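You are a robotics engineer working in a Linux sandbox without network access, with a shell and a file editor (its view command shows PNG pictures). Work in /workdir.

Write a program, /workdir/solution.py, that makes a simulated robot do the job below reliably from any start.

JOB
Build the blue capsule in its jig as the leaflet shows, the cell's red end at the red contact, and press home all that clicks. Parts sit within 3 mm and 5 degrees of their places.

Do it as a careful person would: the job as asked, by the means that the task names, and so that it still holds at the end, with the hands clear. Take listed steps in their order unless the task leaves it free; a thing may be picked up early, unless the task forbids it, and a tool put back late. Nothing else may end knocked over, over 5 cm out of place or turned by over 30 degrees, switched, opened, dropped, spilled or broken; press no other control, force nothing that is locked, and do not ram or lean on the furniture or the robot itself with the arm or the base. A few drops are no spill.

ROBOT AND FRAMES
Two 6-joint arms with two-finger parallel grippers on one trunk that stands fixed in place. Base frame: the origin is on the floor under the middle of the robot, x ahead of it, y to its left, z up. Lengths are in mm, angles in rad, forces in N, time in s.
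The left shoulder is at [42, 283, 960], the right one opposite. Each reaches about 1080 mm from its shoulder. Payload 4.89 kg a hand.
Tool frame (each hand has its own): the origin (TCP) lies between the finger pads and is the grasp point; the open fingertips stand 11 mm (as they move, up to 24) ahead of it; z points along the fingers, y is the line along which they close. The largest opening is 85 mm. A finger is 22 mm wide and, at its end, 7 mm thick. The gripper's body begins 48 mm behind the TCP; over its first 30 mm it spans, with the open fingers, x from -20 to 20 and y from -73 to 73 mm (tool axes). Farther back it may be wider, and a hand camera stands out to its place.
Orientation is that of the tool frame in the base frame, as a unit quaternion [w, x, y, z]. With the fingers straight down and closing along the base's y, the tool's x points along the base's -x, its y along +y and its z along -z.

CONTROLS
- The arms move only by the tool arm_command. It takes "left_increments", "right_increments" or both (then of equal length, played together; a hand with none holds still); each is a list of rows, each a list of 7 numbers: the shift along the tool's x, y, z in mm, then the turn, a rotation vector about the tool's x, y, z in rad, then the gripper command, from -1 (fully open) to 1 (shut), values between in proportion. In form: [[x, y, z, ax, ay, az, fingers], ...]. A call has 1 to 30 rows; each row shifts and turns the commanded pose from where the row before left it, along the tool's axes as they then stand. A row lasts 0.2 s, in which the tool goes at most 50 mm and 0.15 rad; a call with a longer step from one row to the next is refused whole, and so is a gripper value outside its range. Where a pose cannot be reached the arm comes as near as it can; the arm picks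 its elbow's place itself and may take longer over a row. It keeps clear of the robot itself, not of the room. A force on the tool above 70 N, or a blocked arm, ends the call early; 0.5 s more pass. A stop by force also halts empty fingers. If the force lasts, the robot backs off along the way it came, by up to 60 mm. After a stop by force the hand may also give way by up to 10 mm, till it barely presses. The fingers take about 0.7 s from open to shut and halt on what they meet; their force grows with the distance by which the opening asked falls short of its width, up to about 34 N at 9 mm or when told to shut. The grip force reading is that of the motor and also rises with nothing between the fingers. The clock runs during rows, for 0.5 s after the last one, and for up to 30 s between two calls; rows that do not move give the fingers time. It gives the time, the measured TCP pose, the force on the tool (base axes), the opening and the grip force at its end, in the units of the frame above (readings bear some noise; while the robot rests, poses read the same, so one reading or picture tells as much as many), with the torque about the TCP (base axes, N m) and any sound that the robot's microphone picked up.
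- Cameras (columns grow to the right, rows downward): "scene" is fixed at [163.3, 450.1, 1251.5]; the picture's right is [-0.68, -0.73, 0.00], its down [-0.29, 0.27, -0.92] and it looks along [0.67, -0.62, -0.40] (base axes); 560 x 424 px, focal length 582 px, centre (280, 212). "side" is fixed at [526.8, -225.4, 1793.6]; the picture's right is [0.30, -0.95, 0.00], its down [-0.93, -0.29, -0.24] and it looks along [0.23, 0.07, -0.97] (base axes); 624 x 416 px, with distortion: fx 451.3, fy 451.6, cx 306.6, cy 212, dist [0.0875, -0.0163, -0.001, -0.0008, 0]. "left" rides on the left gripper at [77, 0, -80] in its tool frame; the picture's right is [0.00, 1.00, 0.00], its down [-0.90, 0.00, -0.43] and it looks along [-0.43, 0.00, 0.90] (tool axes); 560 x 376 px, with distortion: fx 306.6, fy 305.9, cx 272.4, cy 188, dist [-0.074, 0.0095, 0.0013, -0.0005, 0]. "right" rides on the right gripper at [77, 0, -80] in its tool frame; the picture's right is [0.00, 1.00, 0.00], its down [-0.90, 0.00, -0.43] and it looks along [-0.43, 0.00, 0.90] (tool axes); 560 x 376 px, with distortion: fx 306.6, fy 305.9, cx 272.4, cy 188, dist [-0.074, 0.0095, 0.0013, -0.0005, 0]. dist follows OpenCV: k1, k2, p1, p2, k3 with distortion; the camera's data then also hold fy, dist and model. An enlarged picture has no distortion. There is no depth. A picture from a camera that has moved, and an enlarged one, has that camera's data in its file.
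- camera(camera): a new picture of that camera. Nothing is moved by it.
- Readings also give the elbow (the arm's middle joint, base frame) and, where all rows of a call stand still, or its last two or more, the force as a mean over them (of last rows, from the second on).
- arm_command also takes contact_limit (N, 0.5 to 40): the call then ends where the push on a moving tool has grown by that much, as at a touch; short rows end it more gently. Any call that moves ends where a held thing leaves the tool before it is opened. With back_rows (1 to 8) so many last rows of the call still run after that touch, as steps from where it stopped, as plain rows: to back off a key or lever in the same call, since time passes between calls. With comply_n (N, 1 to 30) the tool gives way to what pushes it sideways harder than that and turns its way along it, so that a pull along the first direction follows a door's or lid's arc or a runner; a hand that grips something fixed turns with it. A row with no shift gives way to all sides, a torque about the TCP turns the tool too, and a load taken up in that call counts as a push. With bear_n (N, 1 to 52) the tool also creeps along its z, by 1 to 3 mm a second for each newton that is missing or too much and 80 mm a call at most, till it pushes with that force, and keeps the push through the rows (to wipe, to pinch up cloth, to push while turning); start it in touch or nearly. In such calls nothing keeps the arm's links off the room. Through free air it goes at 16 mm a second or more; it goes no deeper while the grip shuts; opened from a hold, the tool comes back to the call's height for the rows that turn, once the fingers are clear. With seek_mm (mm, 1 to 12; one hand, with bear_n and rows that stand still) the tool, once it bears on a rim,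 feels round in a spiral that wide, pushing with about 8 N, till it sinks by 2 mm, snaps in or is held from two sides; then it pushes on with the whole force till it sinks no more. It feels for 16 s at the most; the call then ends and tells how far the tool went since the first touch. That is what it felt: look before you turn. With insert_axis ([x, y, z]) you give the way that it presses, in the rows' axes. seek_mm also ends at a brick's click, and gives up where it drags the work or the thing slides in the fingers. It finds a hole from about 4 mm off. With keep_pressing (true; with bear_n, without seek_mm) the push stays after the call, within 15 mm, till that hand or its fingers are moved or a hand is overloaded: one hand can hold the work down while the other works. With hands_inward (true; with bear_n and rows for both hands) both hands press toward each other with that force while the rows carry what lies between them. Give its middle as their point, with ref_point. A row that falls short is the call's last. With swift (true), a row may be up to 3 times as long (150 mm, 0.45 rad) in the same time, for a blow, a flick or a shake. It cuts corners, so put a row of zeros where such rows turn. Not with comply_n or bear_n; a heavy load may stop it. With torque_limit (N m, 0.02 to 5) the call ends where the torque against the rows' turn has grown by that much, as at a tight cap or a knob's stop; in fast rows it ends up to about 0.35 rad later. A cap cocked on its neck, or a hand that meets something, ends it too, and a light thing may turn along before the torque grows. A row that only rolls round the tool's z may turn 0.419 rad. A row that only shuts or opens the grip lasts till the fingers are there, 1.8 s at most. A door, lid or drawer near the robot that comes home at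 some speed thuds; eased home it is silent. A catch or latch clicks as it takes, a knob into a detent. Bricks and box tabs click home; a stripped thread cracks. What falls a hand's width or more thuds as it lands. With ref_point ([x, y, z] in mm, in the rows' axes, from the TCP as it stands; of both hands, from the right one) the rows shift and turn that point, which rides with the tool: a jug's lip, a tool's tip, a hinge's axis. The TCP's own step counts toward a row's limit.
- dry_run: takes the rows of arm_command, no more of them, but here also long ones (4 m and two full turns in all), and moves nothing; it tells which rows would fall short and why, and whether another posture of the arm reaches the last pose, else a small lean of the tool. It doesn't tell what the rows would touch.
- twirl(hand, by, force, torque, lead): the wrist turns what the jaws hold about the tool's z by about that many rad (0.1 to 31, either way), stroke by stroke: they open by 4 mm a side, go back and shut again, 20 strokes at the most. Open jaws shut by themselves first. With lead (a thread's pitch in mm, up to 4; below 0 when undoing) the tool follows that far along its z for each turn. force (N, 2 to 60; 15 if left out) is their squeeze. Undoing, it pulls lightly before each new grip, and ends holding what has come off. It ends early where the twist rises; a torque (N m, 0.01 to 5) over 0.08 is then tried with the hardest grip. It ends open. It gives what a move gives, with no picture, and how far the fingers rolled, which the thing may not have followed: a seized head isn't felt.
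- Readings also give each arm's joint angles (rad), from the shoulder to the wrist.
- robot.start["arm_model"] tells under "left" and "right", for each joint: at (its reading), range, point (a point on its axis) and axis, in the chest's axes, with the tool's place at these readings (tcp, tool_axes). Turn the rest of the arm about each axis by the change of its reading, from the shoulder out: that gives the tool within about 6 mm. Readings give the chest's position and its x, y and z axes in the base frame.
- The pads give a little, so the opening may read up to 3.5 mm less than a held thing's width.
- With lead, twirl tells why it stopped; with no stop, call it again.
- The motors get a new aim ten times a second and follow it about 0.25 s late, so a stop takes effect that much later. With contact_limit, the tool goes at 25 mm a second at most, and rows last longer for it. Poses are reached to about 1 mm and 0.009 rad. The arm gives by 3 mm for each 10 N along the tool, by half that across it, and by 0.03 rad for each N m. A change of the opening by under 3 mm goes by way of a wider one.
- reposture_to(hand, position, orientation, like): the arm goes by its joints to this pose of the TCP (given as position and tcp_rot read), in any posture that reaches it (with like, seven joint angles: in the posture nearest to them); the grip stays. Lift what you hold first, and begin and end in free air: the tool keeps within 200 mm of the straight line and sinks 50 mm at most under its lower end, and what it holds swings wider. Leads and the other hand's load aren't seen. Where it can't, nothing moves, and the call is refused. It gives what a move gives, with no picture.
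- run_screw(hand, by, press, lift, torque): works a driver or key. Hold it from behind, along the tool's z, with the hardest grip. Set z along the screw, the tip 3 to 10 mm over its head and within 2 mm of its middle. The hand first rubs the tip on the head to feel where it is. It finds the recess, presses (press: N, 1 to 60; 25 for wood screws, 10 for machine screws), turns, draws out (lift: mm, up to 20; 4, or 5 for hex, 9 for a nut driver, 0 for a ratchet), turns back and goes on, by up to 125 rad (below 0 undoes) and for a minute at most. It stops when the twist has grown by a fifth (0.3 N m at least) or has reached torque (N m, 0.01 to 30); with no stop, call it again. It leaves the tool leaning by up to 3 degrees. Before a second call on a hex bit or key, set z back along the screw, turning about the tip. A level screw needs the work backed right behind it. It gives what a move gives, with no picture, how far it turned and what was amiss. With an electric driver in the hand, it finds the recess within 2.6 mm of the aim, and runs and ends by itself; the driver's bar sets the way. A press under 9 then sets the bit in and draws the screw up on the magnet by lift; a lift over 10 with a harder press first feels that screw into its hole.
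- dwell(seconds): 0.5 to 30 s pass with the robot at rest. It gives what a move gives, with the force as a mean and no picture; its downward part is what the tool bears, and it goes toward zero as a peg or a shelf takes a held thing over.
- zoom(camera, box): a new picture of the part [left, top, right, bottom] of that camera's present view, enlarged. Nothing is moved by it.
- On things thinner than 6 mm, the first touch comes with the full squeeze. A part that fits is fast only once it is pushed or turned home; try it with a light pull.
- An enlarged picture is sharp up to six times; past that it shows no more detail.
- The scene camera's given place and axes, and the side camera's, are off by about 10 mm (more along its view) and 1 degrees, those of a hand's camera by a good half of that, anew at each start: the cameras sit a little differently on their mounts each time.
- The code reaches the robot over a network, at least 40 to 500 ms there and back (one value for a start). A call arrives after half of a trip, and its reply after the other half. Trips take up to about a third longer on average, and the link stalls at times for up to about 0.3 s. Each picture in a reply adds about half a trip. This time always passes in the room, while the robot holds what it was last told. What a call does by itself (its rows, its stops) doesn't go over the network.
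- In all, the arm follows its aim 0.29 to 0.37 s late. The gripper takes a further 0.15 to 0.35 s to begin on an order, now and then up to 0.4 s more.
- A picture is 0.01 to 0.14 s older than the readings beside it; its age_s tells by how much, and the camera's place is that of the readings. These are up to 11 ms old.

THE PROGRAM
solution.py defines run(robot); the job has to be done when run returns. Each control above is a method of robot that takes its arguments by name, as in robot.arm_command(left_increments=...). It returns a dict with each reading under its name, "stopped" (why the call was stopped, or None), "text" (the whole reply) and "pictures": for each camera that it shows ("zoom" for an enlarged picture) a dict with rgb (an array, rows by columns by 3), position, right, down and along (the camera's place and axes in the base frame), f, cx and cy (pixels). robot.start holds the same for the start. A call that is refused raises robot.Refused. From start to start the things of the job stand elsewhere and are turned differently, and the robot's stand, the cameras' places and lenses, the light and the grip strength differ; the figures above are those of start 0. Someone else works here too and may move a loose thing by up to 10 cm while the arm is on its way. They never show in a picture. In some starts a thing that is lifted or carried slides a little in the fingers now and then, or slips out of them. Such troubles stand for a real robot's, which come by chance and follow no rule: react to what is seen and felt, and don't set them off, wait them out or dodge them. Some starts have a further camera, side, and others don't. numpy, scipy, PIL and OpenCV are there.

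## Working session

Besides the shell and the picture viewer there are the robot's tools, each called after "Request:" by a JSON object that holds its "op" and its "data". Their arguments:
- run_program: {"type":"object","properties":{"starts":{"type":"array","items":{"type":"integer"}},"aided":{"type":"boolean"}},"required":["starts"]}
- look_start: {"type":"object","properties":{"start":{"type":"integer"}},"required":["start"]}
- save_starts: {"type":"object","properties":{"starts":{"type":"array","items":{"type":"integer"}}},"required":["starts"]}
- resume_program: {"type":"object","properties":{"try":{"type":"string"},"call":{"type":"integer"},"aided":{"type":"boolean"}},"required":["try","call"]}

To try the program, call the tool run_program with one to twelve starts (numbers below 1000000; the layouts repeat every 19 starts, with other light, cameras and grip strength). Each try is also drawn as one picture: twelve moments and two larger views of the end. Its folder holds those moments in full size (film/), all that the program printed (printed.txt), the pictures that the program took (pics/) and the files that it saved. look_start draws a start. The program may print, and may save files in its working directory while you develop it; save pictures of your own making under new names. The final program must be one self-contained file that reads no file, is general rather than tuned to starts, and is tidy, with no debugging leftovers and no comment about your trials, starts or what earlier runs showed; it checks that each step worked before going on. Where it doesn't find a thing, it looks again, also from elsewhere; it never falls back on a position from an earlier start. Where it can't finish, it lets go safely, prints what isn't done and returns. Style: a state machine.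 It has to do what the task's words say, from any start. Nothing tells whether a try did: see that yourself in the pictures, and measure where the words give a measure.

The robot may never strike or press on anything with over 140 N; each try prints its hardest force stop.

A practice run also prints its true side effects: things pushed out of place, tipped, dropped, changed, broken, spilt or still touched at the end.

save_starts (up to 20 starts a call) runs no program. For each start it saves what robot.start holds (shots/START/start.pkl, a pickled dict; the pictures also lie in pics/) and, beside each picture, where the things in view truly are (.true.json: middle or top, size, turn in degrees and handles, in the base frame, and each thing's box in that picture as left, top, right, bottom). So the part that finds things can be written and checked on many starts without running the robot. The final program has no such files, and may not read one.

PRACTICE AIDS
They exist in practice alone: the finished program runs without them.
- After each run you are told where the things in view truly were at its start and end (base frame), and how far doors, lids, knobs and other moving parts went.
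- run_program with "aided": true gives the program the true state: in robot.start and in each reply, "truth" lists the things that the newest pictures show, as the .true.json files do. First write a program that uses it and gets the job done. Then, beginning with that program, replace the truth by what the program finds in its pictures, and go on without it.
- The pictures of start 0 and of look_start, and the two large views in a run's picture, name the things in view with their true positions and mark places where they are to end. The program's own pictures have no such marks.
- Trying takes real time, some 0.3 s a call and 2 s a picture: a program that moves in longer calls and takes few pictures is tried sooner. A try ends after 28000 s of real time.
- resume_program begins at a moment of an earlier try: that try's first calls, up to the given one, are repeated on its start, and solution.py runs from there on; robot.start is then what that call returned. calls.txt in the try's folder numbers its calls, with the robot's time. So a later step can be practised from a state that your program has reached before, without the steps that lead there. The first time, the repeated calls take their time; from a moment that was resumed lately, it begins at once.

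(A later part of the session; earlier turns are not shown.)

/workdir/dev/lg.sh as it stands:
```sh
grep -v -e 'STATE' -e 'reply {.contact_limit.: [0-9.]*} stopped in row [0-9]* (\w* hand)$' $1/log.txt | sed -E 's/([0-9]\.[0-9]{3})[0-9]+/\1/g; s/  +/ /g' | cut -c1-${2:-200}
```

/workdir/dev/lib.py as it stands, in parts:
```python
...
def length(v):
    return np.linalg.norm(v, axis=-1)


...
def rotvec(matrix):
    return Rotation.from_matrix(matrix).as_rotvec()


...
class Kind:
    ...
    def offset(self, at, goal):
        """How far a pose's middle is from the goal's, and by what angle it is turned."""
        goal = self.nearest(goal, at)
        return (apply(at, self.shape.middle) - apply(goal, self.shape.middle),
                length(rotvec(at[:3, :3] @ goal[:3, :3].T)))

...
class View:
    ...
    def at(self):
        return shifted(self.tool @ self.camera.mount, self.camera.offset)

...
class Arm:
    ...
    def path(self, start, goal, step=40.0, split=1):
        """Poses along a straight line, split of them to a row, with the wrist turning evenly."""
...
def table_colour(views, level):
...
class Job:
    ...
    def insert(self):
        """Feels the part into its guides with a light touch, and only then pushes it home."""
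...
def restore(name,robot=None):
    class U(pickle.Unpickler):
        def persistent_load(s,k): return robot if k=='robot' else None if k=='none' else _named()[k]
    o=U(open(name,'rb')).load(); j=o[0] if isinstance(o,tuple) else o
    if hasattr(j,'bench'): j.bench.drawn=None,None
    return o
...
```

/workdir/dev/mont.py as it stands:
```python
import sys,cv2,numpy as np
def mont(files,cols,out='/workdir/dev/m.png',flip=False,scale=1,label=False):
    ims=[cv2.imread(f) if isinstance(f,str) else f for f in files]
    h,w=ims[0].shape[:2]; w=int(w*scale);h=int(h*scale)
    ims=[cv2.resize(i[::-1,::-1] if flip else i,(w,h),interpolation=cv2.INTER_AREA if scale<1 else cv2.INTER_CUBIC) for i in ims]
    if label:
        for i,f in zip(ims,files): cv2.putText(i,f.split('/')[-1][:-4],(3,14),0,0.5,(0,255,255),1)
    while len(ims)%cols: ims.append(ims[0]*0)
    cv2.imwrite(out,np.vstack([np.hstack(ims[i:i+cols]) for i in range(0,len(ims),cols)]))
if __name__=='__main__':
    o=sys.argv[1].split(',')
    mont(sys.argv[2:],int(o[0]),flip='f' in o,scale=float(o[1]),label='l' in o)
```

Request:
{"op": "run_program", "data": {"starts": [115,116,118,119,120,121,123,124,125,126,128,131]}}

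```text
start 115: the program ran to its end; ended at 885 s after 518 calls; force stops 0; side effects: none; picture: runs/023_start115/film.png
truly, at the start (base frame, mm): rubber buffer middle [820.0, 296.0, 758.0], turned -39.0 degrees; rubber buffer middle [694.0, 57.0, 758.0], turned -89.0 degrees; brass sensor middle [775.0, 289.0, 757.0], turned -112.0 degrees; drying cartridge middle [800.0, 38.0, 758.0], turned -95.0 degrees; logger board middle [624.0, -292.0, 765.0], turned -172.0 degrees; green cell middle [892.0, 56.0, 749.0], turned -111.0 degrees; radio module middle [922.0, -28.0, 748.0], turned -120.0 degrees; beeper module middle [928.0, -176.0, 748.0], turned -76.0 degrees; upper shell middle [914.0, -421.0, 753.0], turned -167.0 degrees; push pin middle [706.0, -63.0, 751.0], turned 147.0 degrees; push pin middle [716.0, -460.0, 751.0], turned -176.0 degrees; rubber bung middle [925.0, -233.0, 747.0], turned 73.0 degrees; kitting block middle [691.0, -332.0, 749.0], turned -82.0 degrees; lower shell middle [808.0, -95.0, 771.0], turned -90.0 degrees; kitting block middle [787.0, 172.0, 749.0], turned -89.0 degrees
truly, at the end (base frame, mm): rubber buffer middle [807.0, -21.0, 769.0], turned -125.0 degrees; rubber buffer middle [808.0, -169.0, 769.0], turned -29.0 degrees; brass sensor middle [808.0, -124.0, 768.0], turned 153.0 degrees; drying cartridge middle [807.0, -147.0, 769.0], turned -102.0 degrees; logger board middle [807.0, -72.0, 782.0], turned -90.0 degrees; green cell middle [808.0, -71.0, 763.0], turned -90.0 degrees; radio module middle [807.0, -74.0, 786.0], turned -90.0 degrees; beeper module middle [809.0, -97.0, 785.0], turned -90.0 degrees; upper shell middle [808.0, -95.0, 787.0], turned -90.0 degrees; push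 pin middle [808.0, -21.0, 798.0], turned 146.0 degrees; push pin middle [808.0, -169.0, 798.0], turned -146.0 degrees; rubber bung middle [808.0, -95.0, 802.0], turned 86.0 degrees; kitting block middle [691.0, -332.0, 749.0], turned -82.0 degrees
built 12

start 116: the program ran to its end; ended at 1117 s after 566 calls; force stops 0; side effects: none; picture: runs/023_start116/film.png
truly, at the start (base frame, mm): rubber buffer middle [678.0, -43.0, 758.0], turned -123.0 degrees; rubber buffer middle [864.0, 57.0, 758.0], turned 37.0 degrees; brass sensor middle [647.0, 117.0, 757.0], turned 33.0 degrees; drying cartridge middle [905.0, -108.0, 747.0], turned 75.0 degrees; logger board middle [932.0, -199.0, 747.0], turned 89.0 degrees; green cell middle [932.0, 181.0, 749.0], turned -110.0 degrees; radio module middle [652.0, 58.0, 748.0], turned -102.0 degrees; beeper module middle [717.0, -83.0, 748.0], turned 103.0 degrees; upper shell middle [875.0, -398.0, 753.0], turned -96.0 degrees; push pin middle [702.0, -142.0, 751.0], turned 87.0 degrees; push pin middle [947.0, -274.0, 751.0], turned -107.0 degrees; rubber bung middle [700.0, -263.0, 747.0], turned -56.0 degrees; kitting block middle [738.0, -390.0, 749.0], turned -90.0 degrees; kitting block middle [785.0, 143.0, 749.0], turned -81.0 degrees; lower shell middle [808.0, -145.0, 771.0], turned -90.0 degrees
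truly, at the end (base frame, mm): rubber buffer middle [789.0, 20.0, 758.0], turned -100.0 degrees; rubber buffer middle [808.0, -72.0, 769.0], turned -42.0 degrees; brass sensor middle [808.0, -174.0, 768.0], turned -29.0 degrees; drying cartridge middle [809.0, -198.0, 769.0], turned -72.0 degrees; logger board middle [932.0, -199.0, 747.0], turned 89.0 degrees; green cell middle [808.0, -122.0, 763.0], turned -90.0 degrees; radio module middle [652.0, 58.0, 748.0], turned -102.0 degrees; beeper module middle [717.0, -83.0, 748.0], turned 103.0 degrees; upper shell middle [875.0, -398.0, 753.0], turned -96.0 degrees; push pin middle [702.0, -142.0, 751.0], turned 87.0 degrees; push pin middle [947.0, -274.0, 751.0], turned -107.0 degrees; rubber bung middle [700.0, -263.0, 747.0], turned -56.0 degrees; kitting block middle [738.0, -390.0, 749.0], turned -90.0 degrees
set_down: the left arm was stopped: stopped in row 7 (left hand): the held thing left the tool; the commanded pose is now the measured one
pick: the drying cartridge is no longer where it was
Not done: rubber buffer, logger board, beeper module, radio module, upper shell, push pin, push pin, rubber bung
built 4

start 118: the program ran to its end; ended at 908 s after 583 calls; force stops 0; side effects: none; picture: runs/023_start118/film.png
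truly, at the start (base frame, mm): rubber buffer middle [915.0, -7.0, 758.0], turned -173.0 degrees; rubber buffer middle [915.0, -53.0, 758.0], turned 140.0 degrees; brass sensor middle [794.0, -6.0, 757.0], turned -57.0 degrees; drying cartridge middle [677.0, 122.0, 758.0], turned 174.0 degrees; logger board middle [627.0, -341.0, 747.0], turned 68.0 degrees; green cell middle [633.0, 6.0, 749.0], turned 49.0 degrees; radio module middle [883.0, -138.0, 748.0], turned -17.0 degrees; beeper module middle [819.0, -523.0, 748.0], turned -38.0 degrees; upper shell middle [881.0, -388.0, 753.0], turned -103.0 degrees; push pin middle [878.0, 203.0, 756.0], turned 164.0 degrees; push pin middle [714.0, -486.0, 751.0], turned 160.0 degrees; rubber bung middle [621.0, -436.0, 747.0], turned -150.0 degrees; lower shell middle [808.0, -145.0, 771.0], turned -90.0 degrees; kitting block middle [738.0, -390.0, 749.0], turned -90.0 degrees; kitting block middle [838.0, 113.0, 749.0], turned -88.0 degrees
truly, at the end (base frame, mm): rubber buffer middle [808.0, -71.0, 769.0], turned 136.0 degrees; rubber buffer middle [807.0, -219.0, 769.0], turned -148.0 degrees; brass sensor middle [807.0, -173.0, 768.0], turned -21.0 degrees; drying cartridge middle [808.0, -197.0, 769.0], turned -135.0 degrees; logger board middle [808.0, -122.0, 782.0], turned -90.0 degrees; green cell middle [808.0, -121.0, 763.0], turned -90.0 degrees; radio module middle [808.0, -124.0, 786.0], turned -91.0 degrees; beeper module middle [810.0, -147.0, 786.0], turned -90.0 degrees; upper shell middle [808.0, -145.0, 787.0], turned -90.0 degrees; push pin middle [808.0, -71.0, 798.0], turned 138.0 degrees; push pin middle [808.0, -219.0, 798.0], turned 176.0 degrees; rubber bung middle [808.0, -145.0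, 802.0], turned -127.0 degrees; kitting block middle [738.0, -390.0, 749.0], turned -90.0 degrees
pick: the upper shell is no longer where it was
built 12

start 119: the program ran to its end; ended at 990 s after 544 calls; force stops 0; side effects: none; picture: runs/023_start119/film.png
truly, at the start (base frame, mm): rubber buffer middle [833.0, 73.0, 776.0], turned 146.0 degrees; rubber buffer middle [838.0, -77.0, 758.0], turned 59.0 degrees; brass sensor middle [872.0, 232.0, 751.0], turned -18.0 degrees; drying cartridge middle [866.0, 37.0, 776.0], turned -115.0 degrees; logger board middle [894.0, -562.0, 747.0], turned 175.0 degrees; green cell middle [766.0, -79.0, 749.0], turned 175.0 degrees; radio module middle [754.0, -135.0, 748.0], turned 77.0 degrees; beeper module middle [793.0, -497.0, 760.0], turned -22.0 degrees; upper shell middle [1065.0, -416.0, 753.0], turned -116.0 degrees; push pin middle [781.0, -218.0, 751.0], turned -99.0 degrees; push pin middle [970.0, -377.0, 751.0], turned -19.0 degrees; rubber bung middle [773.0, -275.0, 747.0], turned 111.0 degrees; kitting block middle [828.0, -422.0, 749.0], turned -94.0 degrees
truly, at the end (base frame, mm): rubber buffer middle [908.0, -121.0, 769.0], turned 175.0 degrees; rubber buffer middle [909.0, -268.0, 769.0], turned -41.0 degrees; brass sensor middle [908.0, -223.0, 768.0], turned 38.0 degrees; drying cartridge middle [908.0, -247.0, 769.0], turned -56.0 degrees; logger board middle [908.0, -171.0, 782.0], turned -90.0 degrees; green cell middle [908.0, -171.0, 763.0], turned -90.0 degrees; radio module middle [909.0, -173.0, 786.0], turned -91.0 degrees; beeper module middle [910.0, -197.0, 785.0], turned -90.0 degrees; upper shell middle [908.0, -195.0, 787.0], turned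 -90.0 degrees; push pin middle [908.0, -121.0, 798.0], turned -85.0 degrees; push pin middle [908.0, -269.0, 798.0], turned -15.0 degrees; rubber bung middle [908.0, -195.0, 802.0], turned 111.0 degrees
built 12

start 120: the program ran to its end; ended at 1130 s after 822 calls; force stops 0; side effects: none; picture: runs/023_start120/film.png
truly, at the start (base frame, mm): rubber buffer middle [632.0, -217.0, 758.0], turned 55.0 degrees; rubber buffer middle [680.0, 11.0, 752.0], turned -88.0 degrees; brass sensor middle [647.0, -85.0, 757.0], turned -48.0 degrees; drying cartridge middle [927.0, -143.0, 758.0], turned 50.0 degrees; logger board middle [790.0, -623.0, 747.0], turned 78.0 degrees; green cell middle [857.0, 152.0, 749.0], turned 83.0 degrees; radio module middle [937.0, 46.0, 748.0], turned 31.0 degrees; beeper module middle [820.0, -507.0, 748.0], turned 76.0 degrees; upper shell middle [940.0, -607.0, 753.0], turned 175.0 degrees; push pin middle [910.0, -270.0, 751.0], turned 6.0 degrees; push pin middle [682.0, -610.0, 751.0], turned 45.0 degrees; rubber bung middle [725.0, -337.0, 747.0], turned 30.0 degrees; kitting block middle [738.0, -490.0, 749.0], turned -90.0 degrees; lower shell middle [808.0, -245.0, 771.0], turned -90.0 degrees; kitting block middle [807.0, 6.0, 749.0], turned -88.0 degrees
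truly, at the end (base frame, mm): rubber buffer middle [808.0, -319.0, 769.0], turned 132.0 degrees; rubber buffer middle [808.0, -171.0, 769.0], turned 105.0 degrees; brass sensor middle [808.0, -274.0, 768.0], turned -157.0 degrees; drying cartridge middle [808.0, -297.0, 769.0], turned -55.0 degrees; logger board middle [808.0, -222.0, 782.0], turned -90.0 degrees; green cell middle [808.0, -221.0, 763.0], turned -90.0 degrees; radio module middle [689.0, -170.0, 748.0], turned -90.0 degrees; beeper module middle [810.0, -247.0, 786.0], turned 90.0 degrees; upper shell middle [940.0, -607.0, 753.0], turned 175.0 degrees; push pin middle [910.0, -270.0, 751.0], turned 6.0 degrees; push pin middle [682.0, -610.0, 751.0], turned 45.0 degrees; rubber bung middle [725.0, -337.0, 747.0], turned 30.0 degrees; kitting block middle [738.0, -490.0, 749.0], turned -90.0 degrees
align: the logger board is not seen on its pegs
draw_near: there is no way to take the beeper module
Not done: beeper module, radio module, upper shell, push pin, push pin, rubber bung
built 6

start 121: the program ran to its end; ended at 824 s after 478 calls; force stops 0; side effects: none; picture: runs/023_start121/film.png
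truly, at the start (base frame, mm): rubber buffer middle [648.0, 68.0, 758.0], turned -99.0 degrees; rubber buffer middle [939.0, -129.0, 758.0], turned -117.0 degrees; brass sensor middle [812.0, 294.0, 757.0], turned -75.0 degrees; drying cartridge middle [889.0, 62.0, 758.0], turned -7.0 degrees; logger board middle [733.0, -321.0, 765.0], turned -100.0 degrees; green cell middle [601.0, 18.0, 749.0], turned 97.0 degrees; radio module middle [680.0, -4.0, 748.0], turned -169.0 degrees; beeper module middle [648.0, -105.0, 748.0], turned 0.0 degrees; upper shell middle [935.0, -441.0, 753.0], turned -132.0 degrees; push pin middle [912.0, 167.0, 751.0], turned -106.0 degrees; push pin middle [926.0, -248.0, 751.0], turned -140.0 degrees; rubber bung middle [809.0, -400.0, 747.0], turned 85.0 degrees; kitting block middle [726.0, -380.0, 749.0], turned -89.0 degrees; kitting block middle [788.0, 170.0, 749.0], turned -90.0 degrees; lower shell middle [808.0, -95.0, 771.0], turned -90.0 degrees
truly, at the end (base frame, mm): rubber buffer middle [808.0, -21.0, 769.0], turned -33.0 degrees; rubber buffer middle [808.0, -169.0, 769.0], turned -38.0 degrees; brass sensor middle [808.0, -124.0, 768.0], turned -165.0 degrees; drying cartridge middle [808.0, -148.0, 769.0], turned -135.0 degrees; logger board middle [808.0, -72.0, 782.0], turned -90.0 degrees; green cell middle [808.0, -71.0, 763.0], turned -90.0 degrees; radio module middle [808.0, -74.0, 786.0], turned -89.0 degrees; beeper module middle [810.0, -98.0, 785.0], turned -90.0 degrees; upper shell middle [808.0, -95.0, 787.0], turned -90.0 degrees; push pin middle [808.0, -21.0, 798.0], turned -126.0 degrees; push pin middle [808.0, -169.0, 798.0], turned -140.0 degrees; rubber bung middle [808.0, -95.0,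 802.0], turned 99.0 degrees; kitting block middle [726.0, -380.0, 749.0], turned -89.0 degrees
built 12

start 123: the program ran to its end; ended at 1003 s after 604 calls; force stops 0; side effects: none; picture: runs/023_start123/film.png
truly, at the start (base frame, mm): rubber buffer middle [630.0, 35.0, 758.0], turned 12.0 degrees; rubber buffer middle [739.0, 295.0, 758.0], turned 8.0 degrees; brass sensor middle [704.0, -183.0, 757.0], turned -68.0 degrees; drying cartridge middle [890.0, 274.0, 758.0], turned -16.0 degrees; logger board middle [858.0, -480.0, 747.0], turned -56.0 degrees; green cell middle [684.0, 107.0, 749.0], turned 112.0 degrees; radio module middle [613.0, -22.0, 748.0], turned -52.0 degrees; beeper module middle [732.0, -119.0, 748.0], turned 101.0 degrees; upper shell middle [892.0, -278.0, 753.0], turned -93.0 degrees; push pin middle [871.0, -116.0, 751.0], turned 59.0 degrees; push pin middle [640.0, -117.0, 751.0], turned -98.0 degrees; rubber bung middle [707.0, -475.0, 747.0], turned 165.0 degrees; kitting block middle [738.0, -340.0, 749.0], turned -90.0 degrees; lower shell middle [808.0, -95.0, 771.0], turned -90.0 degrees; kitting block middle [835.0, 132.0, 749.0], turned -96.0 degrees
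truly, at the end (base frame, mm): rubber buffer middle [808.0, -169.0, 769.0], turned 73.0 degrees; rubber buffer middle [809.0, -21.0, 769.0], turned -80.0 degrees; brass sensor middle [808.0, -123.0, 768.0], turned 19.0 degrees; drying cartridge middle [808.0, -147.0, 769.0], turned -44.0 degrees; logger board middle [808.0, -72.0, 782.0], turned -90.0 degrees; green cell middle [808.0, -71.0, 763.0], turned -90.0 degrees; radio module middle [808.0, -74.0, 786.0], turned -90.0 degrees; beeper module middle [810.0, -98.0, 785.0], turned 90.0 degrees; upper shell middle [808.0, -95.0, 787.0], turned -90.0 degrees; push pin middle [808.0, -21.0, 798.0], turned 72.0 degrees; push pin middle [808.0, -169.0, 798.0], turned -103.0 degrees; rubber bung middle [808.0, -95.0, 802.0], turned -159.0 degrees; kitting block middle [738.0, -340.0, 749.0], turned -90.0 degrees
pick: the rubber buffer is no longer where it was
built 12

start 124: the program ran to its end; ended at 544 s after 431 calls; force stops 0; side effects: none; picture: runs/023_start124/film.png
truly, at the start (base frame, mm): rubber buffer middle [691.0, -13.0, 758.0], turned 119.0 degrees; rubber buffer middle [701.0, 253.0, 758.0], turned 149.0 degrees; brass sensor middle [648.0, 325.0, 757.0], turned -48.0 degrees; drying cartridge middle [744.0, 49.0, 758.0], turned 167.0 degrees; logger board middle [710.0, -105.0, 747.0], turned -63.0 degrees; green cell middle [904.0, 36.0, 749.0], turned -133.0 degrees; radio module middle [905.0, -29.0, 748.0], turned -138.0 degrees; beeper module middle [617.0, -356.0, 748.0], turned 34.0 degrees; upper shell middle [931.0, -209.0, 753.0], turned -79.0 degrees; push pin middle [645.0, 253.0, 751.0], turned -106.0 degrees; push pin middle [935.0, -371.0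, 751.0], turned -107.0 degrees; rubber bung middle [638.0, -216.0, 747.0], turned -73.0 degrees; kitting block middle [738.0, -290.0, 749.0], turned -90.0 degrees; kitting block middle [814.0, 263.0, 749.0], turned -93.0 degrees; lower shell middle [808.0, -45.0, 771.0], turned -90.0 degrees
truly, at the end (base frame, mm): rubber buffer middle [691.0, -13.0, 758.0], turned 119.0 degrees; rubber buffer middle [701.0, 253.0, 758.0], turned 149.0 degrees; brass sensor middle [807.0, -74.0, 768.0], turned -142.0 degrees; drying cartridge middle [744.0, 49.0, 758.0], turned 167.0 degrees; logger board middle [710.0, -105.0, 747.0], turned -63.0 degrees; green cell middle [808.0, -21.0, 763.0], turned -90.0 degrees; radio module middle [905.0, -29.0, 748.0], turned -138.0 degrees; beeper module middle [617.0, -356.0, 748.0], turned 34.0 degrees; upper shell middle [931.0, -209.0, 753.0], turned -79.0 degrees; push pin middle [645.0, 253.0, 751.0], turned -106.0 degrees; push pin middle [935.0, -371.0, 751.0], turned -107.0 degrees; rubber bung middle [638.0, -216.0, 747.0], turned -73.0 degrees; kitting block middle [738.0, -290.0, 749.0], turned -90.0 degrees
Not done: drying cartridge, rubber buffer, rubber buffer, logger board, beeper module, radio module, upper shell, push pin, push pin, rubber bung
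built 2

start 125: the program ran to its end; ended at 940 s after 552 calls; force stops 0; side effects: none; picture: runs/023_start125/film.png
truly, at the start (base frame, mm): rubber buffer middle [934.0, 252.0, 776.0], turned -102.0 degrees; rubber buffer middle [663.0, 332.0, 758.0], turned 77.0 degrees; brass sensor middle [876.0, 339.0, 757.0], turned 166.0 degrees; drying cartridge middle [714.0, 19.0, 747.0], turned 88.0 degrees; logger board middle [717.0, -148.0, 751.0], turned -52.0 degrees; green cell middle [687.0, 66.0, 749.0], turned 135.0 degrees; radio module middle [847.0, 101.0, 747.0], turned 144.0 degrees; beeper module middle [641.0, -253.0, 748.0], turned -19.0 degrees; upper shell middle [916.0, -310.0, 753.0], turned -115.0 degrees; push pin middle [904.0, 17.0, 751.0], turned -107.0 degrees; push pin middle [612.0, -3.0, 751.0], turned -143.0 degrees; rubber bung middle [941.0, -150.0, 747.0], turned -103.0 degrees; kitting block middle [738.0, -290.0, 749.0], turned -90.0 degrees; lower shell middle [808.0, -45.0, 771.0], turned -90.0 degrees; kitting block middle [846.0, 203.0, 749.0], turned -86.0 degrees
truly, at the end (base frame, mm): rubber buffer middle [808.0, -120.0, 769.0], turned 164.0 degrees; rubber buffer middle [807.0, 28.0, 769.0], turned -15.0 degrees; brass sensor middle [808.0, -74.0, 768.0], turned 73.0 degrees; drying cartridge middle [808.0, -98.0, 769.0], turned 175.0 degrees; logger board middle [808.0, -23.0, 782.0], turned -90.0 degrees; green cell middle [808.0, -22.0, 763.0], turned -90.0 degrees; radio module middle [808.0, -25.0, 786.0], turned -91.0 degrees; beeper module middle [810.0, -49.0, 785.0], turned -90.0 degrees; upper shell middle [808.0, -46.0, 787.0], turned -90.0 degrees; push pin middle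 [808.0, 28.0, 798.0], turned -107.0 degrees; push pin middle [808.0, -120.0, 798.0], turned -159.0 degrees; rubber bung middle [941.0, -150.0, 747.0], turned -103.0 degrees; kitting block middle [738.0, -290.0, 749.0], turned -90.0 degrees; lower shell middle [808.0, -46.0, 771.0], turned -90.0 degrees; capsule leaflet middle [1089.0, 40.0, 873.0], turned -90.0 degrees; steel parts dish middle [1148.0, -465.0, 761.0], turned -90.0 degrees
locate: the left arm fell short of its goal
pick: the right arm finds no clear way
locate: the right arm fell short of its goal
pick: the right arm finds no clear way
locate: the right arm fell short of its goal
pick: the right arm finds no clear way
built 11

start 126: the program ran to its end; ended at 1043 s after 574 calls; force stops 0; side effects: none; picture: runs/023_start126/film.png
truly, at the start (base frame, mm): rubber buffer middle [926.0, 105.0, 776.0], turned 170.0 degrees; rubber buffer middle [973.0, 115.0, 758.0], turned -9.0 degrees; brass sensor middle [745.0, -242.0, 757.0], turned -76.0 degrees; drying cartridge middle [707.0, 126.0, 758.0], turned 75.0 degrees; logger board middle [851.0, -542.0, 747.0], turned -79.0 degrees; green cell middle [712.0, -104.0, 749.0], turned -24.0 degrees; radio module middle [759.0, 222.0, 748.0], turned 167.0 degrees; beeper module middle [969.0, -321.0, 748.0], turned -167.0 degrees; upper shell middle [989.0, -426.0, 753.0], turned 0.0 degrees; push pin middle [765.0, 7.0, 751.0], turned -53.0 degrees; push pin middle [720.0, -180.0, 751.0], turned -78.0 degrees; rubber bung middle [769.0, -294.0, 747.0], turned 25.0 degrees; lower shell middle [858.0, -145.0, 771.0], turned -90.0 degrees; kitting block middle [788.0, -390.0, 749.0], turned -90.0 degrees; kitting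 block middle [838.0, 120.0, 749.0], turned -90.0 degrees
truly, at the end (base frame, mm): rubber buffer middle [858.0, -219.0, 769.0], turned -146.0 degrees; rubber buffer middle [858.0, -72.0, 769.0], turned -56.0 degrees; brass sensor middle [858.0, -174.0, 768.0], turned -106.0 degrees; drying cartridge middle [858.0, -197.0, 769.0], turned 140.0 degrees; logger board middle [858.0, -122.0, 782.0], turned -90.0 degrees; green cell middle [858.0, -121.0, 763.0], turned -90.0 degrees; radio module middle [858.0, -124.0, 786.0], turned -89.0 degrees; beeper module middle [860.0, -148.0, 785.0], turned 90.0 degrees; upper shell middle [858.0, -145.0, 787.0], turned 90.0 degrees; push pin middle [858.0, -71.0, 798.0], turned -59.0 degrees; push pin middle [858.0, -219.0, 798.0], turned -78.0 degrees; rubber bung middle [858.0, -145.0, 802.0], turned 36.0 degrees; kitting block middle [788.0, -390.0, 749.0], turned -90.0 degrees
set_down: the left arm was stopped: stopped in row 21 (left hand): the held thing left the tool; the commanded pose is now the measured one
built 12

start 128: the program ran to its end; ended at 1109 s after 583 calls; force stops 0; side effects: none; picture: runs/023_start128/film.png
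truly, at the start (base frame, mm): rubber buffer middle [901.0, -35.0, 752.0], turned 86.0 degrees; rubber buffer middle [749.0, 201.0, 776.0], turned 29.0 degrees; brass sensor middle [666.0, 194.0, 757.0], turned -121.0 degrees; drying cartridge middle [635.0, 128.0, 758.0], turned -129.0 degrees; logger board middle [652.0, -109.0, 747.0], turned -177.0 degrees; green cell middle [941.0, 259.0, 749.0], turned -84.0 degrees; radio module middle [704.0, -19.0, 748.0], turned -153.0 degrees; beeper module middle [840.0, -276.0, 748.0], turned 135.0 degrees; upper shell middle [956.0, -404.0, 753.0], turned 61.0 degrees; push pin middle [747.0, -34.0, 751.0], turned -115.0 degrees; push pin middle [666.0, -175.0, 751.0], turned -166.0 degrees; rubber bung middle [683.0, -483.0, 747.0], turned 5.0 degrees; kitting block middle [738.0, -340.0, 749.0], turned -90.0 degrees; lower shell middle [808.0, -95.0, 771.0], turned -90.0 degrees
truly, at the end (base frame, mm): rubber buffer middle [808.0, -169.0, 769.0], turned 127.0 degrees; rubber buffer middle [808.0, -21.0, 769.0], turned -58.0 degrees; brass sensor middle [808.0, -124.0, 768.0], turned -62.0 degrees; drying cartridge middle [808.0, -148.0, 769.0], turned -77.0 degrees; logger board middle [808.0, -72.0, 782.0], turned -90.0 degrees; green cell middle [808.0, -71.0, 763.0], turned -90.0 degrees; radio module middle [808.0, -74.0, 786.0], turned -90.0 degrees; beeper module middle [810.0, -99.0, 785.0], turned 90.0 degrees; upper shell middle [808.0, -95.0, 787.0], turned 90.0 degrees; push pin middle [808.0, -21.0, 798.0], turned -115.0 degrees; push pin middle [808.0, -169.0, 798.0], turned -166.0 degrees; rubber bung middle [808.0, -95.0, 802.0], turned 46.0 degrees; kitting block middle [738.0, -340.0, 749.0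], turned -90.0 degrees
pick: the radio module is no longer where it was
built 12

start 131: the program ran to its end; ended at 431 s after 476 calls; force stops 0; side effects: none; picture: runs/023_start131/film.png
truly, at the start (base frame, mm): rubber buffer middle [630.0, 45.0, 758.0], turned -170.0 degrees; rubber buffer middle [660.0, -27.0, 758.0], turned -97.0 degrees; brass sensor middle [721.0, -193.0, 751.0], turned 95.0 degrees; drying cartridge middle [688.0, 187.0, 758.0], turned 43.0 degrees; logger board middle [747.0, -378.0, 765.0], turned 166.0 degrees; green cell middle [700.0, -95.0, 749.0], turned 17.0 degrees; radio module middle [871.0, -49.0, 748.0], turned -77.0 degrees; beeper module middle [818.0, -549.0, 748.0], turned -14.0 degrees; upper shell middle [1041.0, -428.0, 753.0], turned 129.0 degrees; push pin middle [678.0, -207.0, 751.0], turned -20.0 degrees; push pin middle [893.0, -312.0, 751.0], turned -60.0 degrees; rubber bung middle [606.0, -477.0, 747.0], turned -122.0 degrees; lower shell middle [808.0, -195.0, 771.0], turned -90.0 degrees; kitting block middle [726.0, -434.0, 749.0], turned -73.0 degrees; kitting block middle [788.0, 70.0, 749.0], turned -90.0 degrees
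truly, at the end (base frame, mm): rubber buffer middle [630.0, 45.0, 758.0], turned -170.0 degrees; rubber buffer middle [660.0, -27.0, 758.0], turned -97.0 degrees; brass sensor middle [721.0, -193.0, 751.0], turned 95.0 degrees; drying cartridge middle [688.0, 187.0, 758.0], turned 43.0 degrees; logger board middle [747.0, -378.0, 765.0], turned 166.0 degrees; green cell middle [808.0, -171.0, 763.0], turned -90.0 degrees; radio module middle [871.0, -49.0, 748.0], turned -77.0 degrees; beeper module middle [818.0, -549.0, 748.0], turned -14.0 degrees; upper shell middle [1041.0, -428.0, 753.0], turned 129.0 degrees; push pin middle [678.0, -207.0, 751.0], turned -20.0 degrees; push pin middle [893.0, -312.0, 751.0], turned -60.0 degrees; rubber bung middle [606.0, -477.0, 747.0], turned -122.0 degrees; kitting block middle [726.0, -434.0, 749.0], turned -73.0 degrees
Not done: sensor, drying cartridge, rubber buffer, rubber buffer, logger board, beeper module, radio module, upper shell, push pin, push pin, rubber bung
built 1
```

```bash
cd /workdir && for s in 124 131; do echo == $s; bash dev/lg.sh runs/023_start$s 150 | grep -e located -e TROUBLE | tail -9;  bash dev/lg.sh runs/023_start$s 900 | grep stock | head -1; done; echo == 116; bash dev/lg.sh runs/023_start116 170 | grep -v -e creep -e anchor -e hover| tail -42
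```

```text
== 124
[104] located cell [926.7 60.5 749.3] yaw -42.9 tilt 89.9 0.86 moved [-0.24 -0.56 2.01]
[134] located sensor [648.7 326. 740.3] yaw -11.3 tilt 0.3 0.85 moved [-1.38 0.92 -6.56]
[249] located drying cartridge [639.8 250.9 779.8] yaw -172.5 tilt 164.4 0.24 moved [-4.56 2.75 -4.55]
[265] located drying cartridge [855.7 78.9 741.5] yaw 14.5 tilt 35.7 0.24 moved [ 1.3 -11.31 -2.13]
[311] located drying cartridge [ 615.8 -356. 739.7] yaw 43.8 tilt 12.3 0.26 moved [ 0.86 0.2 -5.4 ]
[374] located drying cartridge [637.6 258.1 784.1] yaw 164.4 tilt 160.3 0.22 moved [-3.61 -1.2 2.19]
[97] stock kitting block [814. 265. 750.] 0.95; kitting block [ 738. -290. 748.] 0.82; upper shell [ 932. -209. 752.] 0.96; logger board [ 711. -103. 748.] 0.65; cell [905. 37. 747.] 0.82; rubber buffer [691. -12. 758.] 0.82; rubber buffer [701. 255. 759.] 0.80; sensor [650. 325. 764.] 0.77; radio module [905. -27. 747.] 0.63; push pin [644. 255. 753.] 0.79; push pin [ 936. -375. 756.] 0.65; rubber bung [ 639. -215. 747.] 0.82; beeper module [ 618. -355. 749.] 0.74
== 131
[101] located cell [ 668.5 -104. 748.7] yaw -72.2 tilt 89.8 0.85 moved [-0.14 -0.14 -0.49]
[95] stock kitting block [788. 71. 749.] 0.88; kitting block [774. 51. 766.] 0.66; upper shell [1041. -428. 752.] 0.95; logger board [ 746. -377. 752.] 0.59; cell [700. -94. 749.] 0.83; rubber buffer [629. 46. 758.] 0.83; rubber buffer [660. -26. 758.] 0.82; drying cartridge [687. 188. 757.] 0.48; radio module [871. -48. 748.] 0.57; push pin [ 893. -312. 750.] 0.84; push pin [ 678. -207. 752.] 0.66; rubber bung [ 605. -476. 747.] 0.82; beeper module [ 817. -549. 748.] 0.80
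== 116
[420] took 22.80 23.00
[424] searched 0.60 (([ 4.14, -4.76, 0.2 ]), (0.003))
[424] in hand 0.32 0.60 (([ 4.14, -4.76, 0.2 ]), (0.003))
[427] lower 3 [-0.54 0.43 -0.02] F [ 0.8 -0.3 -0.4]
[435] located rubber buffer [ 699.7 -199.7 776. ] yaw -173.4 tilt 179.9 0.90 moved [ 0.3 -0.11 0.04]
[435] plan 3.21 best 3.21 right w 23.00 tilt 0.06 tip [-0. 0. 10.33] 
[442] took 22.60 23.00
[446] searched 0.63 (([ 4.46, -4.24, -0.31]), (0.010))
[446] in hand 0.24 0.63 (([ 4.46, -4.24, -0.31]), (0.010))
[451] searched 0.60 (([1.82, 8.86, 0.08]), (0.001))
[451] in hand 0.11 0.60 (([1.82, 8.86, 0.08]), (0.001))
[454] lower 3 [-0.6 -0.47 0.37] F [ 0.5 -0.1 1.1]
[462] located rubber buffer [ 699.3 -200.6 740. ] yaw -104.2 tilt 0.0 0.91 moved [-0.15 -0.18 -0.33]
[462] plan 3.21 best 3.21 right w 23.00 tilt 0.01 tip [ 0. 0. 25.67] 
[469] took 22.80 23.00
[473] searched 0.54 (([ 5.11, 4.56, -0.65]), (0.014))
[473] in hand 0.30 0.54 (([ 5.11, 4.56, -0.65]), (0.014))
[476] lower 3 [-0.79 0.81 0.36] F [-0.2 0.1 1.4]
[484] located rubber buffer [ 699.5 -198.9 775.7] yaw -10.4 tilt 180.0 0.90 moved [ 0.33 0.36 -0.57]
[484] plan 3.21 best 3.21 right w 23.00 tilt 0.03 tip [-0. 0. 10.33] 
[491] took 23.00 23.00
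[495] searched 0.59 (([ 4.7 , -4.52, -0.26]), (0.003))
[495] in hand 0.28 0.59 (([ 4.7 , -4.52, -0.26]), (0.003))
[500] searched 0.61 (([1.08, 8.99, 0. ]), (0.004))
[500] in hand 0.07 0.61 (([1.08, 8.99, 0. ]), (0.004))
[503] lower 3 [-0.03 -0.71 0.17] F [-0.1 0.3 0.1]
[512] located rubber buffer [791.2 17.4 775.7] yaw -12.6 tilt 179.9 0.90 moved [ 1.29 -1.8 -0.46]
[512] plan 3.21 best 3.21 right w 23.00 tilt 0.08 tip [-0. -0. 10.33] 
[520] took 22.50 23.00
[524] searched 0.54 (([ 4.71, -4.81, -0.73]), (0.028))
[524] in hand 0.27 0.54 (([ 4.71, -4.81, -0.73]), (0.028))
[529] searched 0.66 (([1.27, 9.04, 0.21]), (0.001))
[529] in hand 0.06 0.66 (([1.27, 9.04, 0.21]), (0.001))
[532] lower 3 [0.51 0.2 0.1 ] F [ 0.5 -0.4 -0.5]
[541] located rubber buffer [791.1 18.1 740.1] yaw 3.7 tilt 0.0 0.89 moved [ 0.51 -2.07 0.06]
[541] plan 3.21 best 3.21 right w 23.00 tilt 0.04 tip [ 0. -0. 25.67] 
[549] took 22.90 23.00
[553] searched 0.53 (([ 4.68, -4.9 , -0.07]), (0.024))
[553] in hand 0.29 0.53 (([ 4.68, -4.9 , -0.07]), (0.024))
[556] lower 3 [ 0.17 0.25 -0.22] F [ 0.5 -0.8 0.7]
[565] located rubber buffer [790. 19.7 775.9] yaw 2.4 tilt 179.9 0.90 moved [-0.07 -0.53 0.27]
[566] END 4 438616
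```

```bash
cd /workdir && bash dev/lg.sh runs/023_start116 170 | grep -v -e creep -e hover| sed -n 2,75p | cut -c1-140; ls runs/023_start116/v*hand* | head -20
```

```text
[96] located cell [944.4 211.3 748.6] yaw -19.5 tilt 89.8 0.76 moved [ 0.03 -0.26 0.06]
[96] plan 2.72 best 2.64 left w 17.90 tilt 11.17 tip [-2.83 -2.83 32.4 ] FERRY [ 677.1 -177.1 748.9] yaw 45.0 tilt 90.0
[103] took 17.40 17.90
[104] reply {} stopped in row 7 (left hand): the held thing left the tool; the commanded pose is now the measured one
[104] TROUBLE the left arm was stopped: stopped in row 7 (left hand): the held thing left the tool; the commanded pose is now the measured o
[113] located cell [954.6 207.1 749. ] yaw -15.8 tilt 89.9 0.76 moved [38.88 40.89 1.2 ]
[113] plan 4.16 best 2.64 left w 17.90 tilt 12.83 tip [ 2.77 -2.77 33.18] 
[120] took 17.50 17.90
[124] anchor 0.76 [0.21 0.27]
[124] anchor 0.69 [-0.16 -0.3 ]
[124] searched 0.62 (([ 0.4 , -0.15, -0.13]), (0.007))
[124] in hand 0.64 0.64 (([ 0.39, -0.15, -0.11]), (0.006))
[132] lower 8 [0.07 0.49 4.04] F [ 0.3 -1. -1.4]
[133] reply {'contact_limit': 14.399} heard: snap
[133] lower 14.40 [ 0.52 -0.21 0.24] F [-0.7 1.5 9.7]
[142] located sensor [648.3 116.5 740. ] yaw -11.9 tilt 0.1 0.82 moved [-0.05 -0.48 0.41]
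[142] plan 2.12 best 2.12 right w 21.90 tilt 0.12 tip [ 0. 0. 21.] 
[150] took 22.00 21.90
[154] anchor 0.72 [-0.17 0.25]
[154] anchor 0.69 [ 0.43 -0.09]
[154] searched 0.49 (([0. , 2.58, 0.24]), (0.007))
[154] in hand 0.45 0.45 (([-0. , 2.64, 0.22]), (0.009))
[162] lower 7 [ 0.71 -0.33 -0.1 ] F [1. 0.5 1.5]
[166] seated? 0.43 (([ 0.19, -0.04, 0.52]), (0.004)) True
[173] located drying cartridge [ 888.6 -102.9 746.8] yaw -97.6 tilt 89.9 0.91 moved [ 0.36 -0.22 -0.47]
[173] plan 2.46 best 2.74 right w 14.00 tilt 0.86 tip [ 4. 0. 18.] FERRY [693.4 -6.9 746.9] yaw -99.0 tilt 90.0
[175] TROUBLE the drying cartridge is no longer where it was
[184] located drying cartridge [ 886. -125.8 777.4] yaw 168.0 tilt 159.8 0.15 moved [-26.09 -16.96 13.63]
[194] stock kitting block [786. 144. 748.] 0.80; kitting block [ 739. -391. 749.] 0.97; upper shell [ 876. -398. 753.] 0.99; logger board [ 
[200] located drying cartridge [ 943.2 -285. 772.4] yaw -24.6 tilt 144.7 0.19 moved [ 4.27 -4.43 -23.79]
[243] stock kitting block [786. 143. 749.] 0.87; kitting block [ 738. -390. 746.] 0.68; upper shell [ 876. -398. 752.] 0.96; logger board [ 
[249] located drying cartridge [914.7 -8.8 746.9] yaw 10.4 tilt 90.0 0.90 moved [-0.41 -0.34 -0.02]
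[249] plan 5.47 best 2.74 left w 14.00 tilt 56.31 tip [-1.12 4.19 22.3 ] FERRY [710. 0. 775.9] yaw -97.5 tilt 180.0
[257] took 14.00 14.00
[259] lower 3 [-0.31 0.11 -0.6 ] F [-0.3 0.1 0.4]
[267] located drying cartridge [710.3 -0.7 775.8] yaw -0.8 tilt 179.6 0.71 moved [ 0.55 -0.72 0.46]
[267] plan 2.75 best 2.74 right w 14.00 tilt 0.41 tip [-2.6 1.5 10.67] 
[275] took 14.10 14.00
[279] anchor 0.71 [-0.13 -0.06]
[279] anchor 0.67 [ 0.41 -0.35]
[279] searched 0.48 (([ 4.39, -3.8 , -0.63]), (0.054))
[279] in hand 0.17 0.48 (([ 4.39, -3.8 , -0.63]), (0.054))
[284] anchor 0.76 [0.03 0.11]
[284] anchor 0.68 [ 0.41 -0.21]
[284] searched 0.49 (([-0.92, 8.54, -0.3 ]), (0.009))
[284] in hand -0.18 0.49 (([-0.92, 8.54, -0.3 ]), (0.009))
[289] anchor 0.72 [ 0.29 -0.16]
[289] anchor 0.69 [ 0.29 -0.27]
[289] searched 0.50 (([ 1.48, 0.1 , -0.23]), (0.007))
[289] in hand 0.51 0.51 (([ 1.46, 0.1 , -0.21]), (0.006))
[297] lower 7 [0.42 0.07 0.52] F [ 0.3 -0.6 0.4]
[301] seated? 0.55 (([0.79, 0.39, 0.59]), (0.015)) True
[308] located rubber buffer [865.5 57.2 739.7] yaw 32.2 tilt 0.1 0.91 moved [-0.43 -0.11 -0.51]
[308] plan 3.64 best 3.20 left w 23.00 tilt 22.56 tip [ 2.63 -2.63 24.68] 
[315] took 22.40 23.00
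[319] anchor 0.62 [0.12 0.27]
[319] anchor 0.74 [ 0.24 -0.25]
[319] in hand 0.89 0.89 (([ 0.32, -0.25, -0.5 ]), (0.004))
[324] anchor 0.76 [0.46 0.34]
[324] anchor 0.74 [ 0.31 -0.24]
[324] in hand 0.88 0.88 (([-0.28, -0.44, 0.14]), (0.002))
[331] lower 10 [-0.11 -0.54 0.2 ] F [-0.2 0.4 1.5]
[335] seated? 0.47 (([ 0.68, -0.78, 0.05]), (0.004)) True
[342] located rubber buffer [679. -43.3 739.9] yaw 79.4 tilt 0.0 0.90 moved [0.16 0.04 0.68]
[342] plan 3.21 best 3.21 right w 23.00 tilt 0.04 tip [-0. 0. 25.67] 
[349] took 22.90 23.00
[353] anchor 0.62 [-0.06 -0.01]
[353] anchor 0.73 [-0.05 -0.14]
[353] searched 0.59 (([ 4.48, -4.12, -0.21]), (0.013))
[353] in hand 0.31 0.59 (([ 4.48, -4.12, -0.21]), (0.013))
[358] anchor 0.72 [-0.05 0.12]
[358] anchor 0.71 [-0.12 -0.14]
[358] searched 0.56 (([ 1.21, 8.75, -0.22]), (0.001))
[358] in hand 0.06 0.56 (([ 1.21, 8.75, -0.22]), (0.001))
runs/023_start116/v0124_hand.jpg
runs/023_start116/v0154_hand.jpg
runs/023_start116/v0279_hand.jpg
runs/023_start116/v0284_hand.jpg
runs/023_start116/v0289_hand.jpg
runs/023_start116/v0319_hand.jpg
runs/023_start116/v0324_hand.jpg
runs/023_start116/v0353_hand.jpg
runs/023_start116/v0358_hand.jpg
runs/023_start116/v0380_hand.jpg
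runs/023_start116/v0402_hand.jpg
runs/023_start116/v0424_hand.jpg
runs/023_start116/v0446_hand.jpg
runs/023_start116/v0451_hand.jpg
runs/023_start116/v0473_hand.jpg
runs/023_start116/v0495_hand.jpg
runs/023_start116/v0500_hand.jpg
runs/023_start116/v0524_hand.jpg
runs/023_start116/v0529_hand.jpg
runs/023_start116/v0553_hand.jpg
```

```bash
cd /workdir && python3 dev/mont.py 1,0.9 runs/023_start116/v0353_hand.jpg runs/023_start116/v0154_hand.jpg; python3 - <<'P'
import sys; sys.path.insert(0,'dev')
from dt import *
for r in sorted(glob.glob('runs/02[03]_*')):
    j,s=restore(sorted(glob.glob(r+'/s*.pkl'))[4]); print(r,[ (h.camera.error[:3,3].round(1),np.degrees(rotvec(h.camera.error[:3,:3])).round(1),h.camera.offset.round(1),h.camera.table_colour.round()) for h in j.hands].__str__().replace('array','').replace(', dtype=float32',''))
P
```

```text
runs/020_start100 [(([ 5. ,  3.2, -5.1]), ([ 0.2,  0.1, -0.1]), ([0., 0., 0.]), ([188., 183., 148.])), (([ 0.8,  1.4, -2.3]), ([ 0.1,  0.1, -0.9]), ([-1.2, -0.2,  0.1]), ([216., 202., 160.]))]
runs/020_start103 [(([  0.2,  -0.3, -10.9]), ([-0. , -0.1, -0.7]), ([-0.1, -0. ,  0. ]), ([174., 177., 150.])), (([-1.5, -1.9, -2.5]), ([-0.2, -0.7, -0.3]), ([ 0.5, -1.2,  0.3]), ([172., 176., 152.]))]Traceback (most recent call last):
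  File "<stdin>", line 4, in <module>
IndexError: list index out of range
```

View /workdir/dev/m.png

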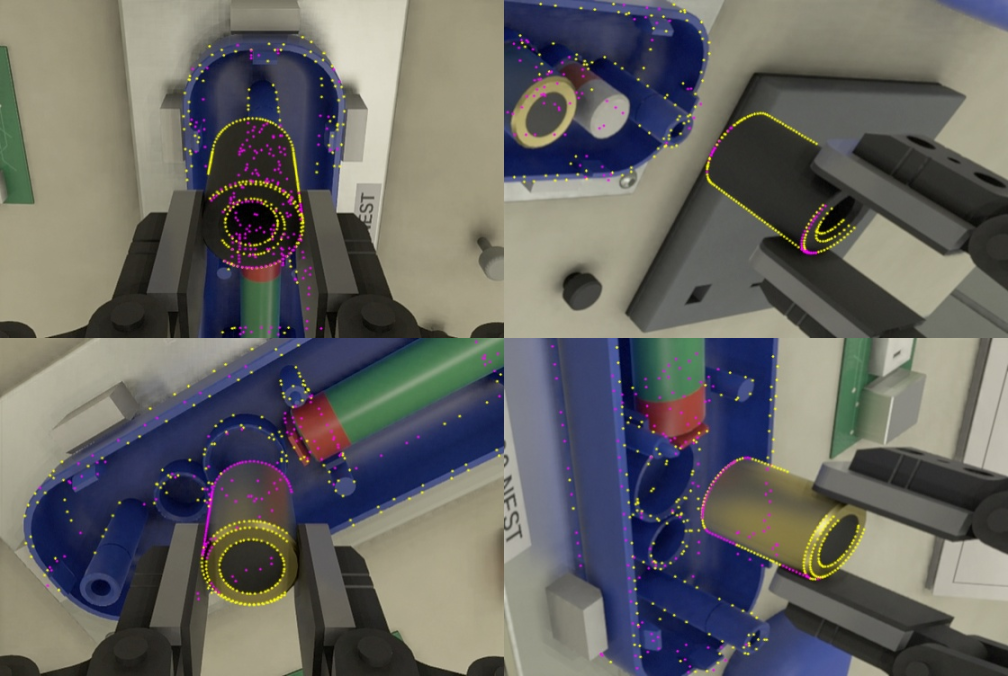

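```bash
cd /workdir && python3 - <<'P'
import sys; sys.path.insert(0,'dev')
from dt import *
for f in sorted(glob.glob('runs/023_start116/k*'))[:26]:
    if 'pan' in f: continue
    j,vs=restore(f); v=vs[0] if 'loc' not in f else vs[-1]
    h=[h for h in j.hands if h.camera is v.camera][0]
    print(f[-14:],h.name,(v.tool[:3,3]+h.camera.offset-h.at[:3,3]).round(2),np.degrees(length(rotvec(v.tool[:3,:3]@h.at[:3,:3].T))).round(2),'bias',h.bias.round(2),'aim',(h.at-h.aim)[:3,3].round(1), h.force)
for h in j.hands: print(h.camera.error[:3,3].round(1),np.degrees(rotvec(h.camera.error[:3,:3])).round(1),h.camera.offset.round(1))
P
```

```text
/k0096_loc.pkl left [-0.08 -0.32 -0.06] 0.08 bias [ 0.04 -0.12 -0.77] aim [0.1 0.3 0.2] [-0.3  0.5  0.2]
/k0113_loc.pkl left [-0.41 -0.34  0.1 ] 0.08 bias [ 0.04 -0.12 -0.77] aim [-0.3  0.7  1.2] [-0.6  1.2  0. ]
k0124_hand.pkl left [-0.09 -0.54  0.19] 0.06 bias [ 0.04 -0.12 -0.77] aim [ 0.1 -0.5  0.3] [ 0.1 -0.1  0.3]
/k0142_loc.pkl left [-0.17 -0.23  0.29] 0.11 bias [ 0.04 -0.12 -0.77] aim [ 0.3 -0.3 -0.2] [ 0.4 -0.1  0. ]
k0154_hand.pkl right [ 0.8   2.22 -0.15] 0.09 bias [-3.65 -0.14 -2.66] aim [ 0.1 -0.6  0.3] [0.4 0.5 0.8]
k0166_seat.pkl right [0.47 2.54 0.12] 0.04 bias [-3.65 -0.14 -2.66] aim [ 0.4  0.4 -0.4] [-0.7  0.4  0.5]
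/k0173_loc.pkl right [ 9.2  -2.22  1.48] 0.05 bias [-3.65 -0.14 -2.66] aim [0.1 0.4 0.1] [0.  0.4 0.1]
/k0184_loc.pkl right [ 9.36 -1.66  1.54] 0.05 bias [-3.65 -0.14 -2.66] aim [-0.1  0.1  0.3] [ 0.4 -0.1  0.1]
/k0200_loc.pkl right [7.81 4.07 0.77] 0.12 bias [-3.65 -0.14 -2.66] aim [ 0.6  0.4 -0.5] [0.1 0.6 0. ]
/k0249_loc.pkl right [6.52 5.11 2.12] 0.07 bias [-3.65 -0.14 -2.66] aim [-0.2 -0.9 -0.1] [-0.1  0.   0.3]
/k0267_loc.pkl left [-0.17 -0.45 -0.12] 0.08 bias [ 0.04 -0.12 -0.77] aim [ 0.1 -0.5 -0.9] [-0.2 -0.6  0.1]
k0279_hand.pkl right [ 4.57 -4.62  0.1 ] 0.1 bias [-3.65 -0.14 -2.66] aim [-1.1 -0.1 -0.1] [-0.2 -0.2 -0.1]
k0284_hand.pkl right [2.98 4.52 0.47] 0.08 bias [-3.65 -0.14 -2.66] aim [0.1 0.3 0.1] [ 0.  -1.   0.1]
k0289_hand.pkl right [4.51 5.01 0.04] 0.06 bias [-3.65 -0.14 -2.66] aim [-0.7  0.  -0.4] [ 0.   0.4 -0.5]
k0301_seat.pkl right [4.46 4.7  0.03] 0.14 bias [-3.65 -0.14 -2.66] aim [0.6 0.2 0.2] [-0.5 -0.3 -1.3]
/k0308_loc.pkl left [-0.17 -0.27  0.08] 0.06 bias [ 0.04 -0.12 -0.77] aim [-0.3 -0.6  0.9] [1.1 1.5 0.4]
k0319_hand.pkl left [-0.11 -0.26  0.39] 0.05 bias [ 0.04 -0.12 -0.77] aim [-0.1 -0.5 -0.6] [ 0.7 -0.8 -0.1]
k0324_hand.pkl left [-0.32 -0.54  0.36] 0.07 bias [ 0.04 -0.12 -0.77] aim [ 0.  -0.3 -0.7] [ 0.   1.4 -0.3]
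k0335_seat.pkl right [8.76 1.58 0.47] 0.09 bias [-3.65 -0.14 -2.66] aim [0.2 0.6 0.9] [ 0.1 -0.1 -0.3]
/k0342_loc.pkl right [8.02 3.8  1.65] 0.12 bias [-3.65 -0.14 -2.66] aim [ 0.  -0.2  0.1] [-1.1  0.2  0.1]
k0353_hand.pkl right [ 4.4  -4.64  0.37] 0.08 bias [-3.65 -0.14 -2.66] aim [ 0.1  0.3 -0.6] [-0.6  0.3 -0.4]
k0358_hand.pkl right [5.68 4.31 0.41] 0.08 bias [-3.65 -0.14 -2.66] aim [-0.4  0.3 -0.3] [ 0.6 -0.4  1.2]
/k0369_loc.pkl right [7.9  3.62 1.64] 0.06 bias [-3.65 -0.14 -2.66] aim [-0.1  0.2 -1.3] [-0.6 -0.7  0.6]
[-0.5 12.   2.3] [ 0.2 -0.3 -0.1] [ 0. -0.  0.]
[-0.  -0.1  0. ] [-0.1  0.4  0.1] [1.3 0.4 0. ]
```

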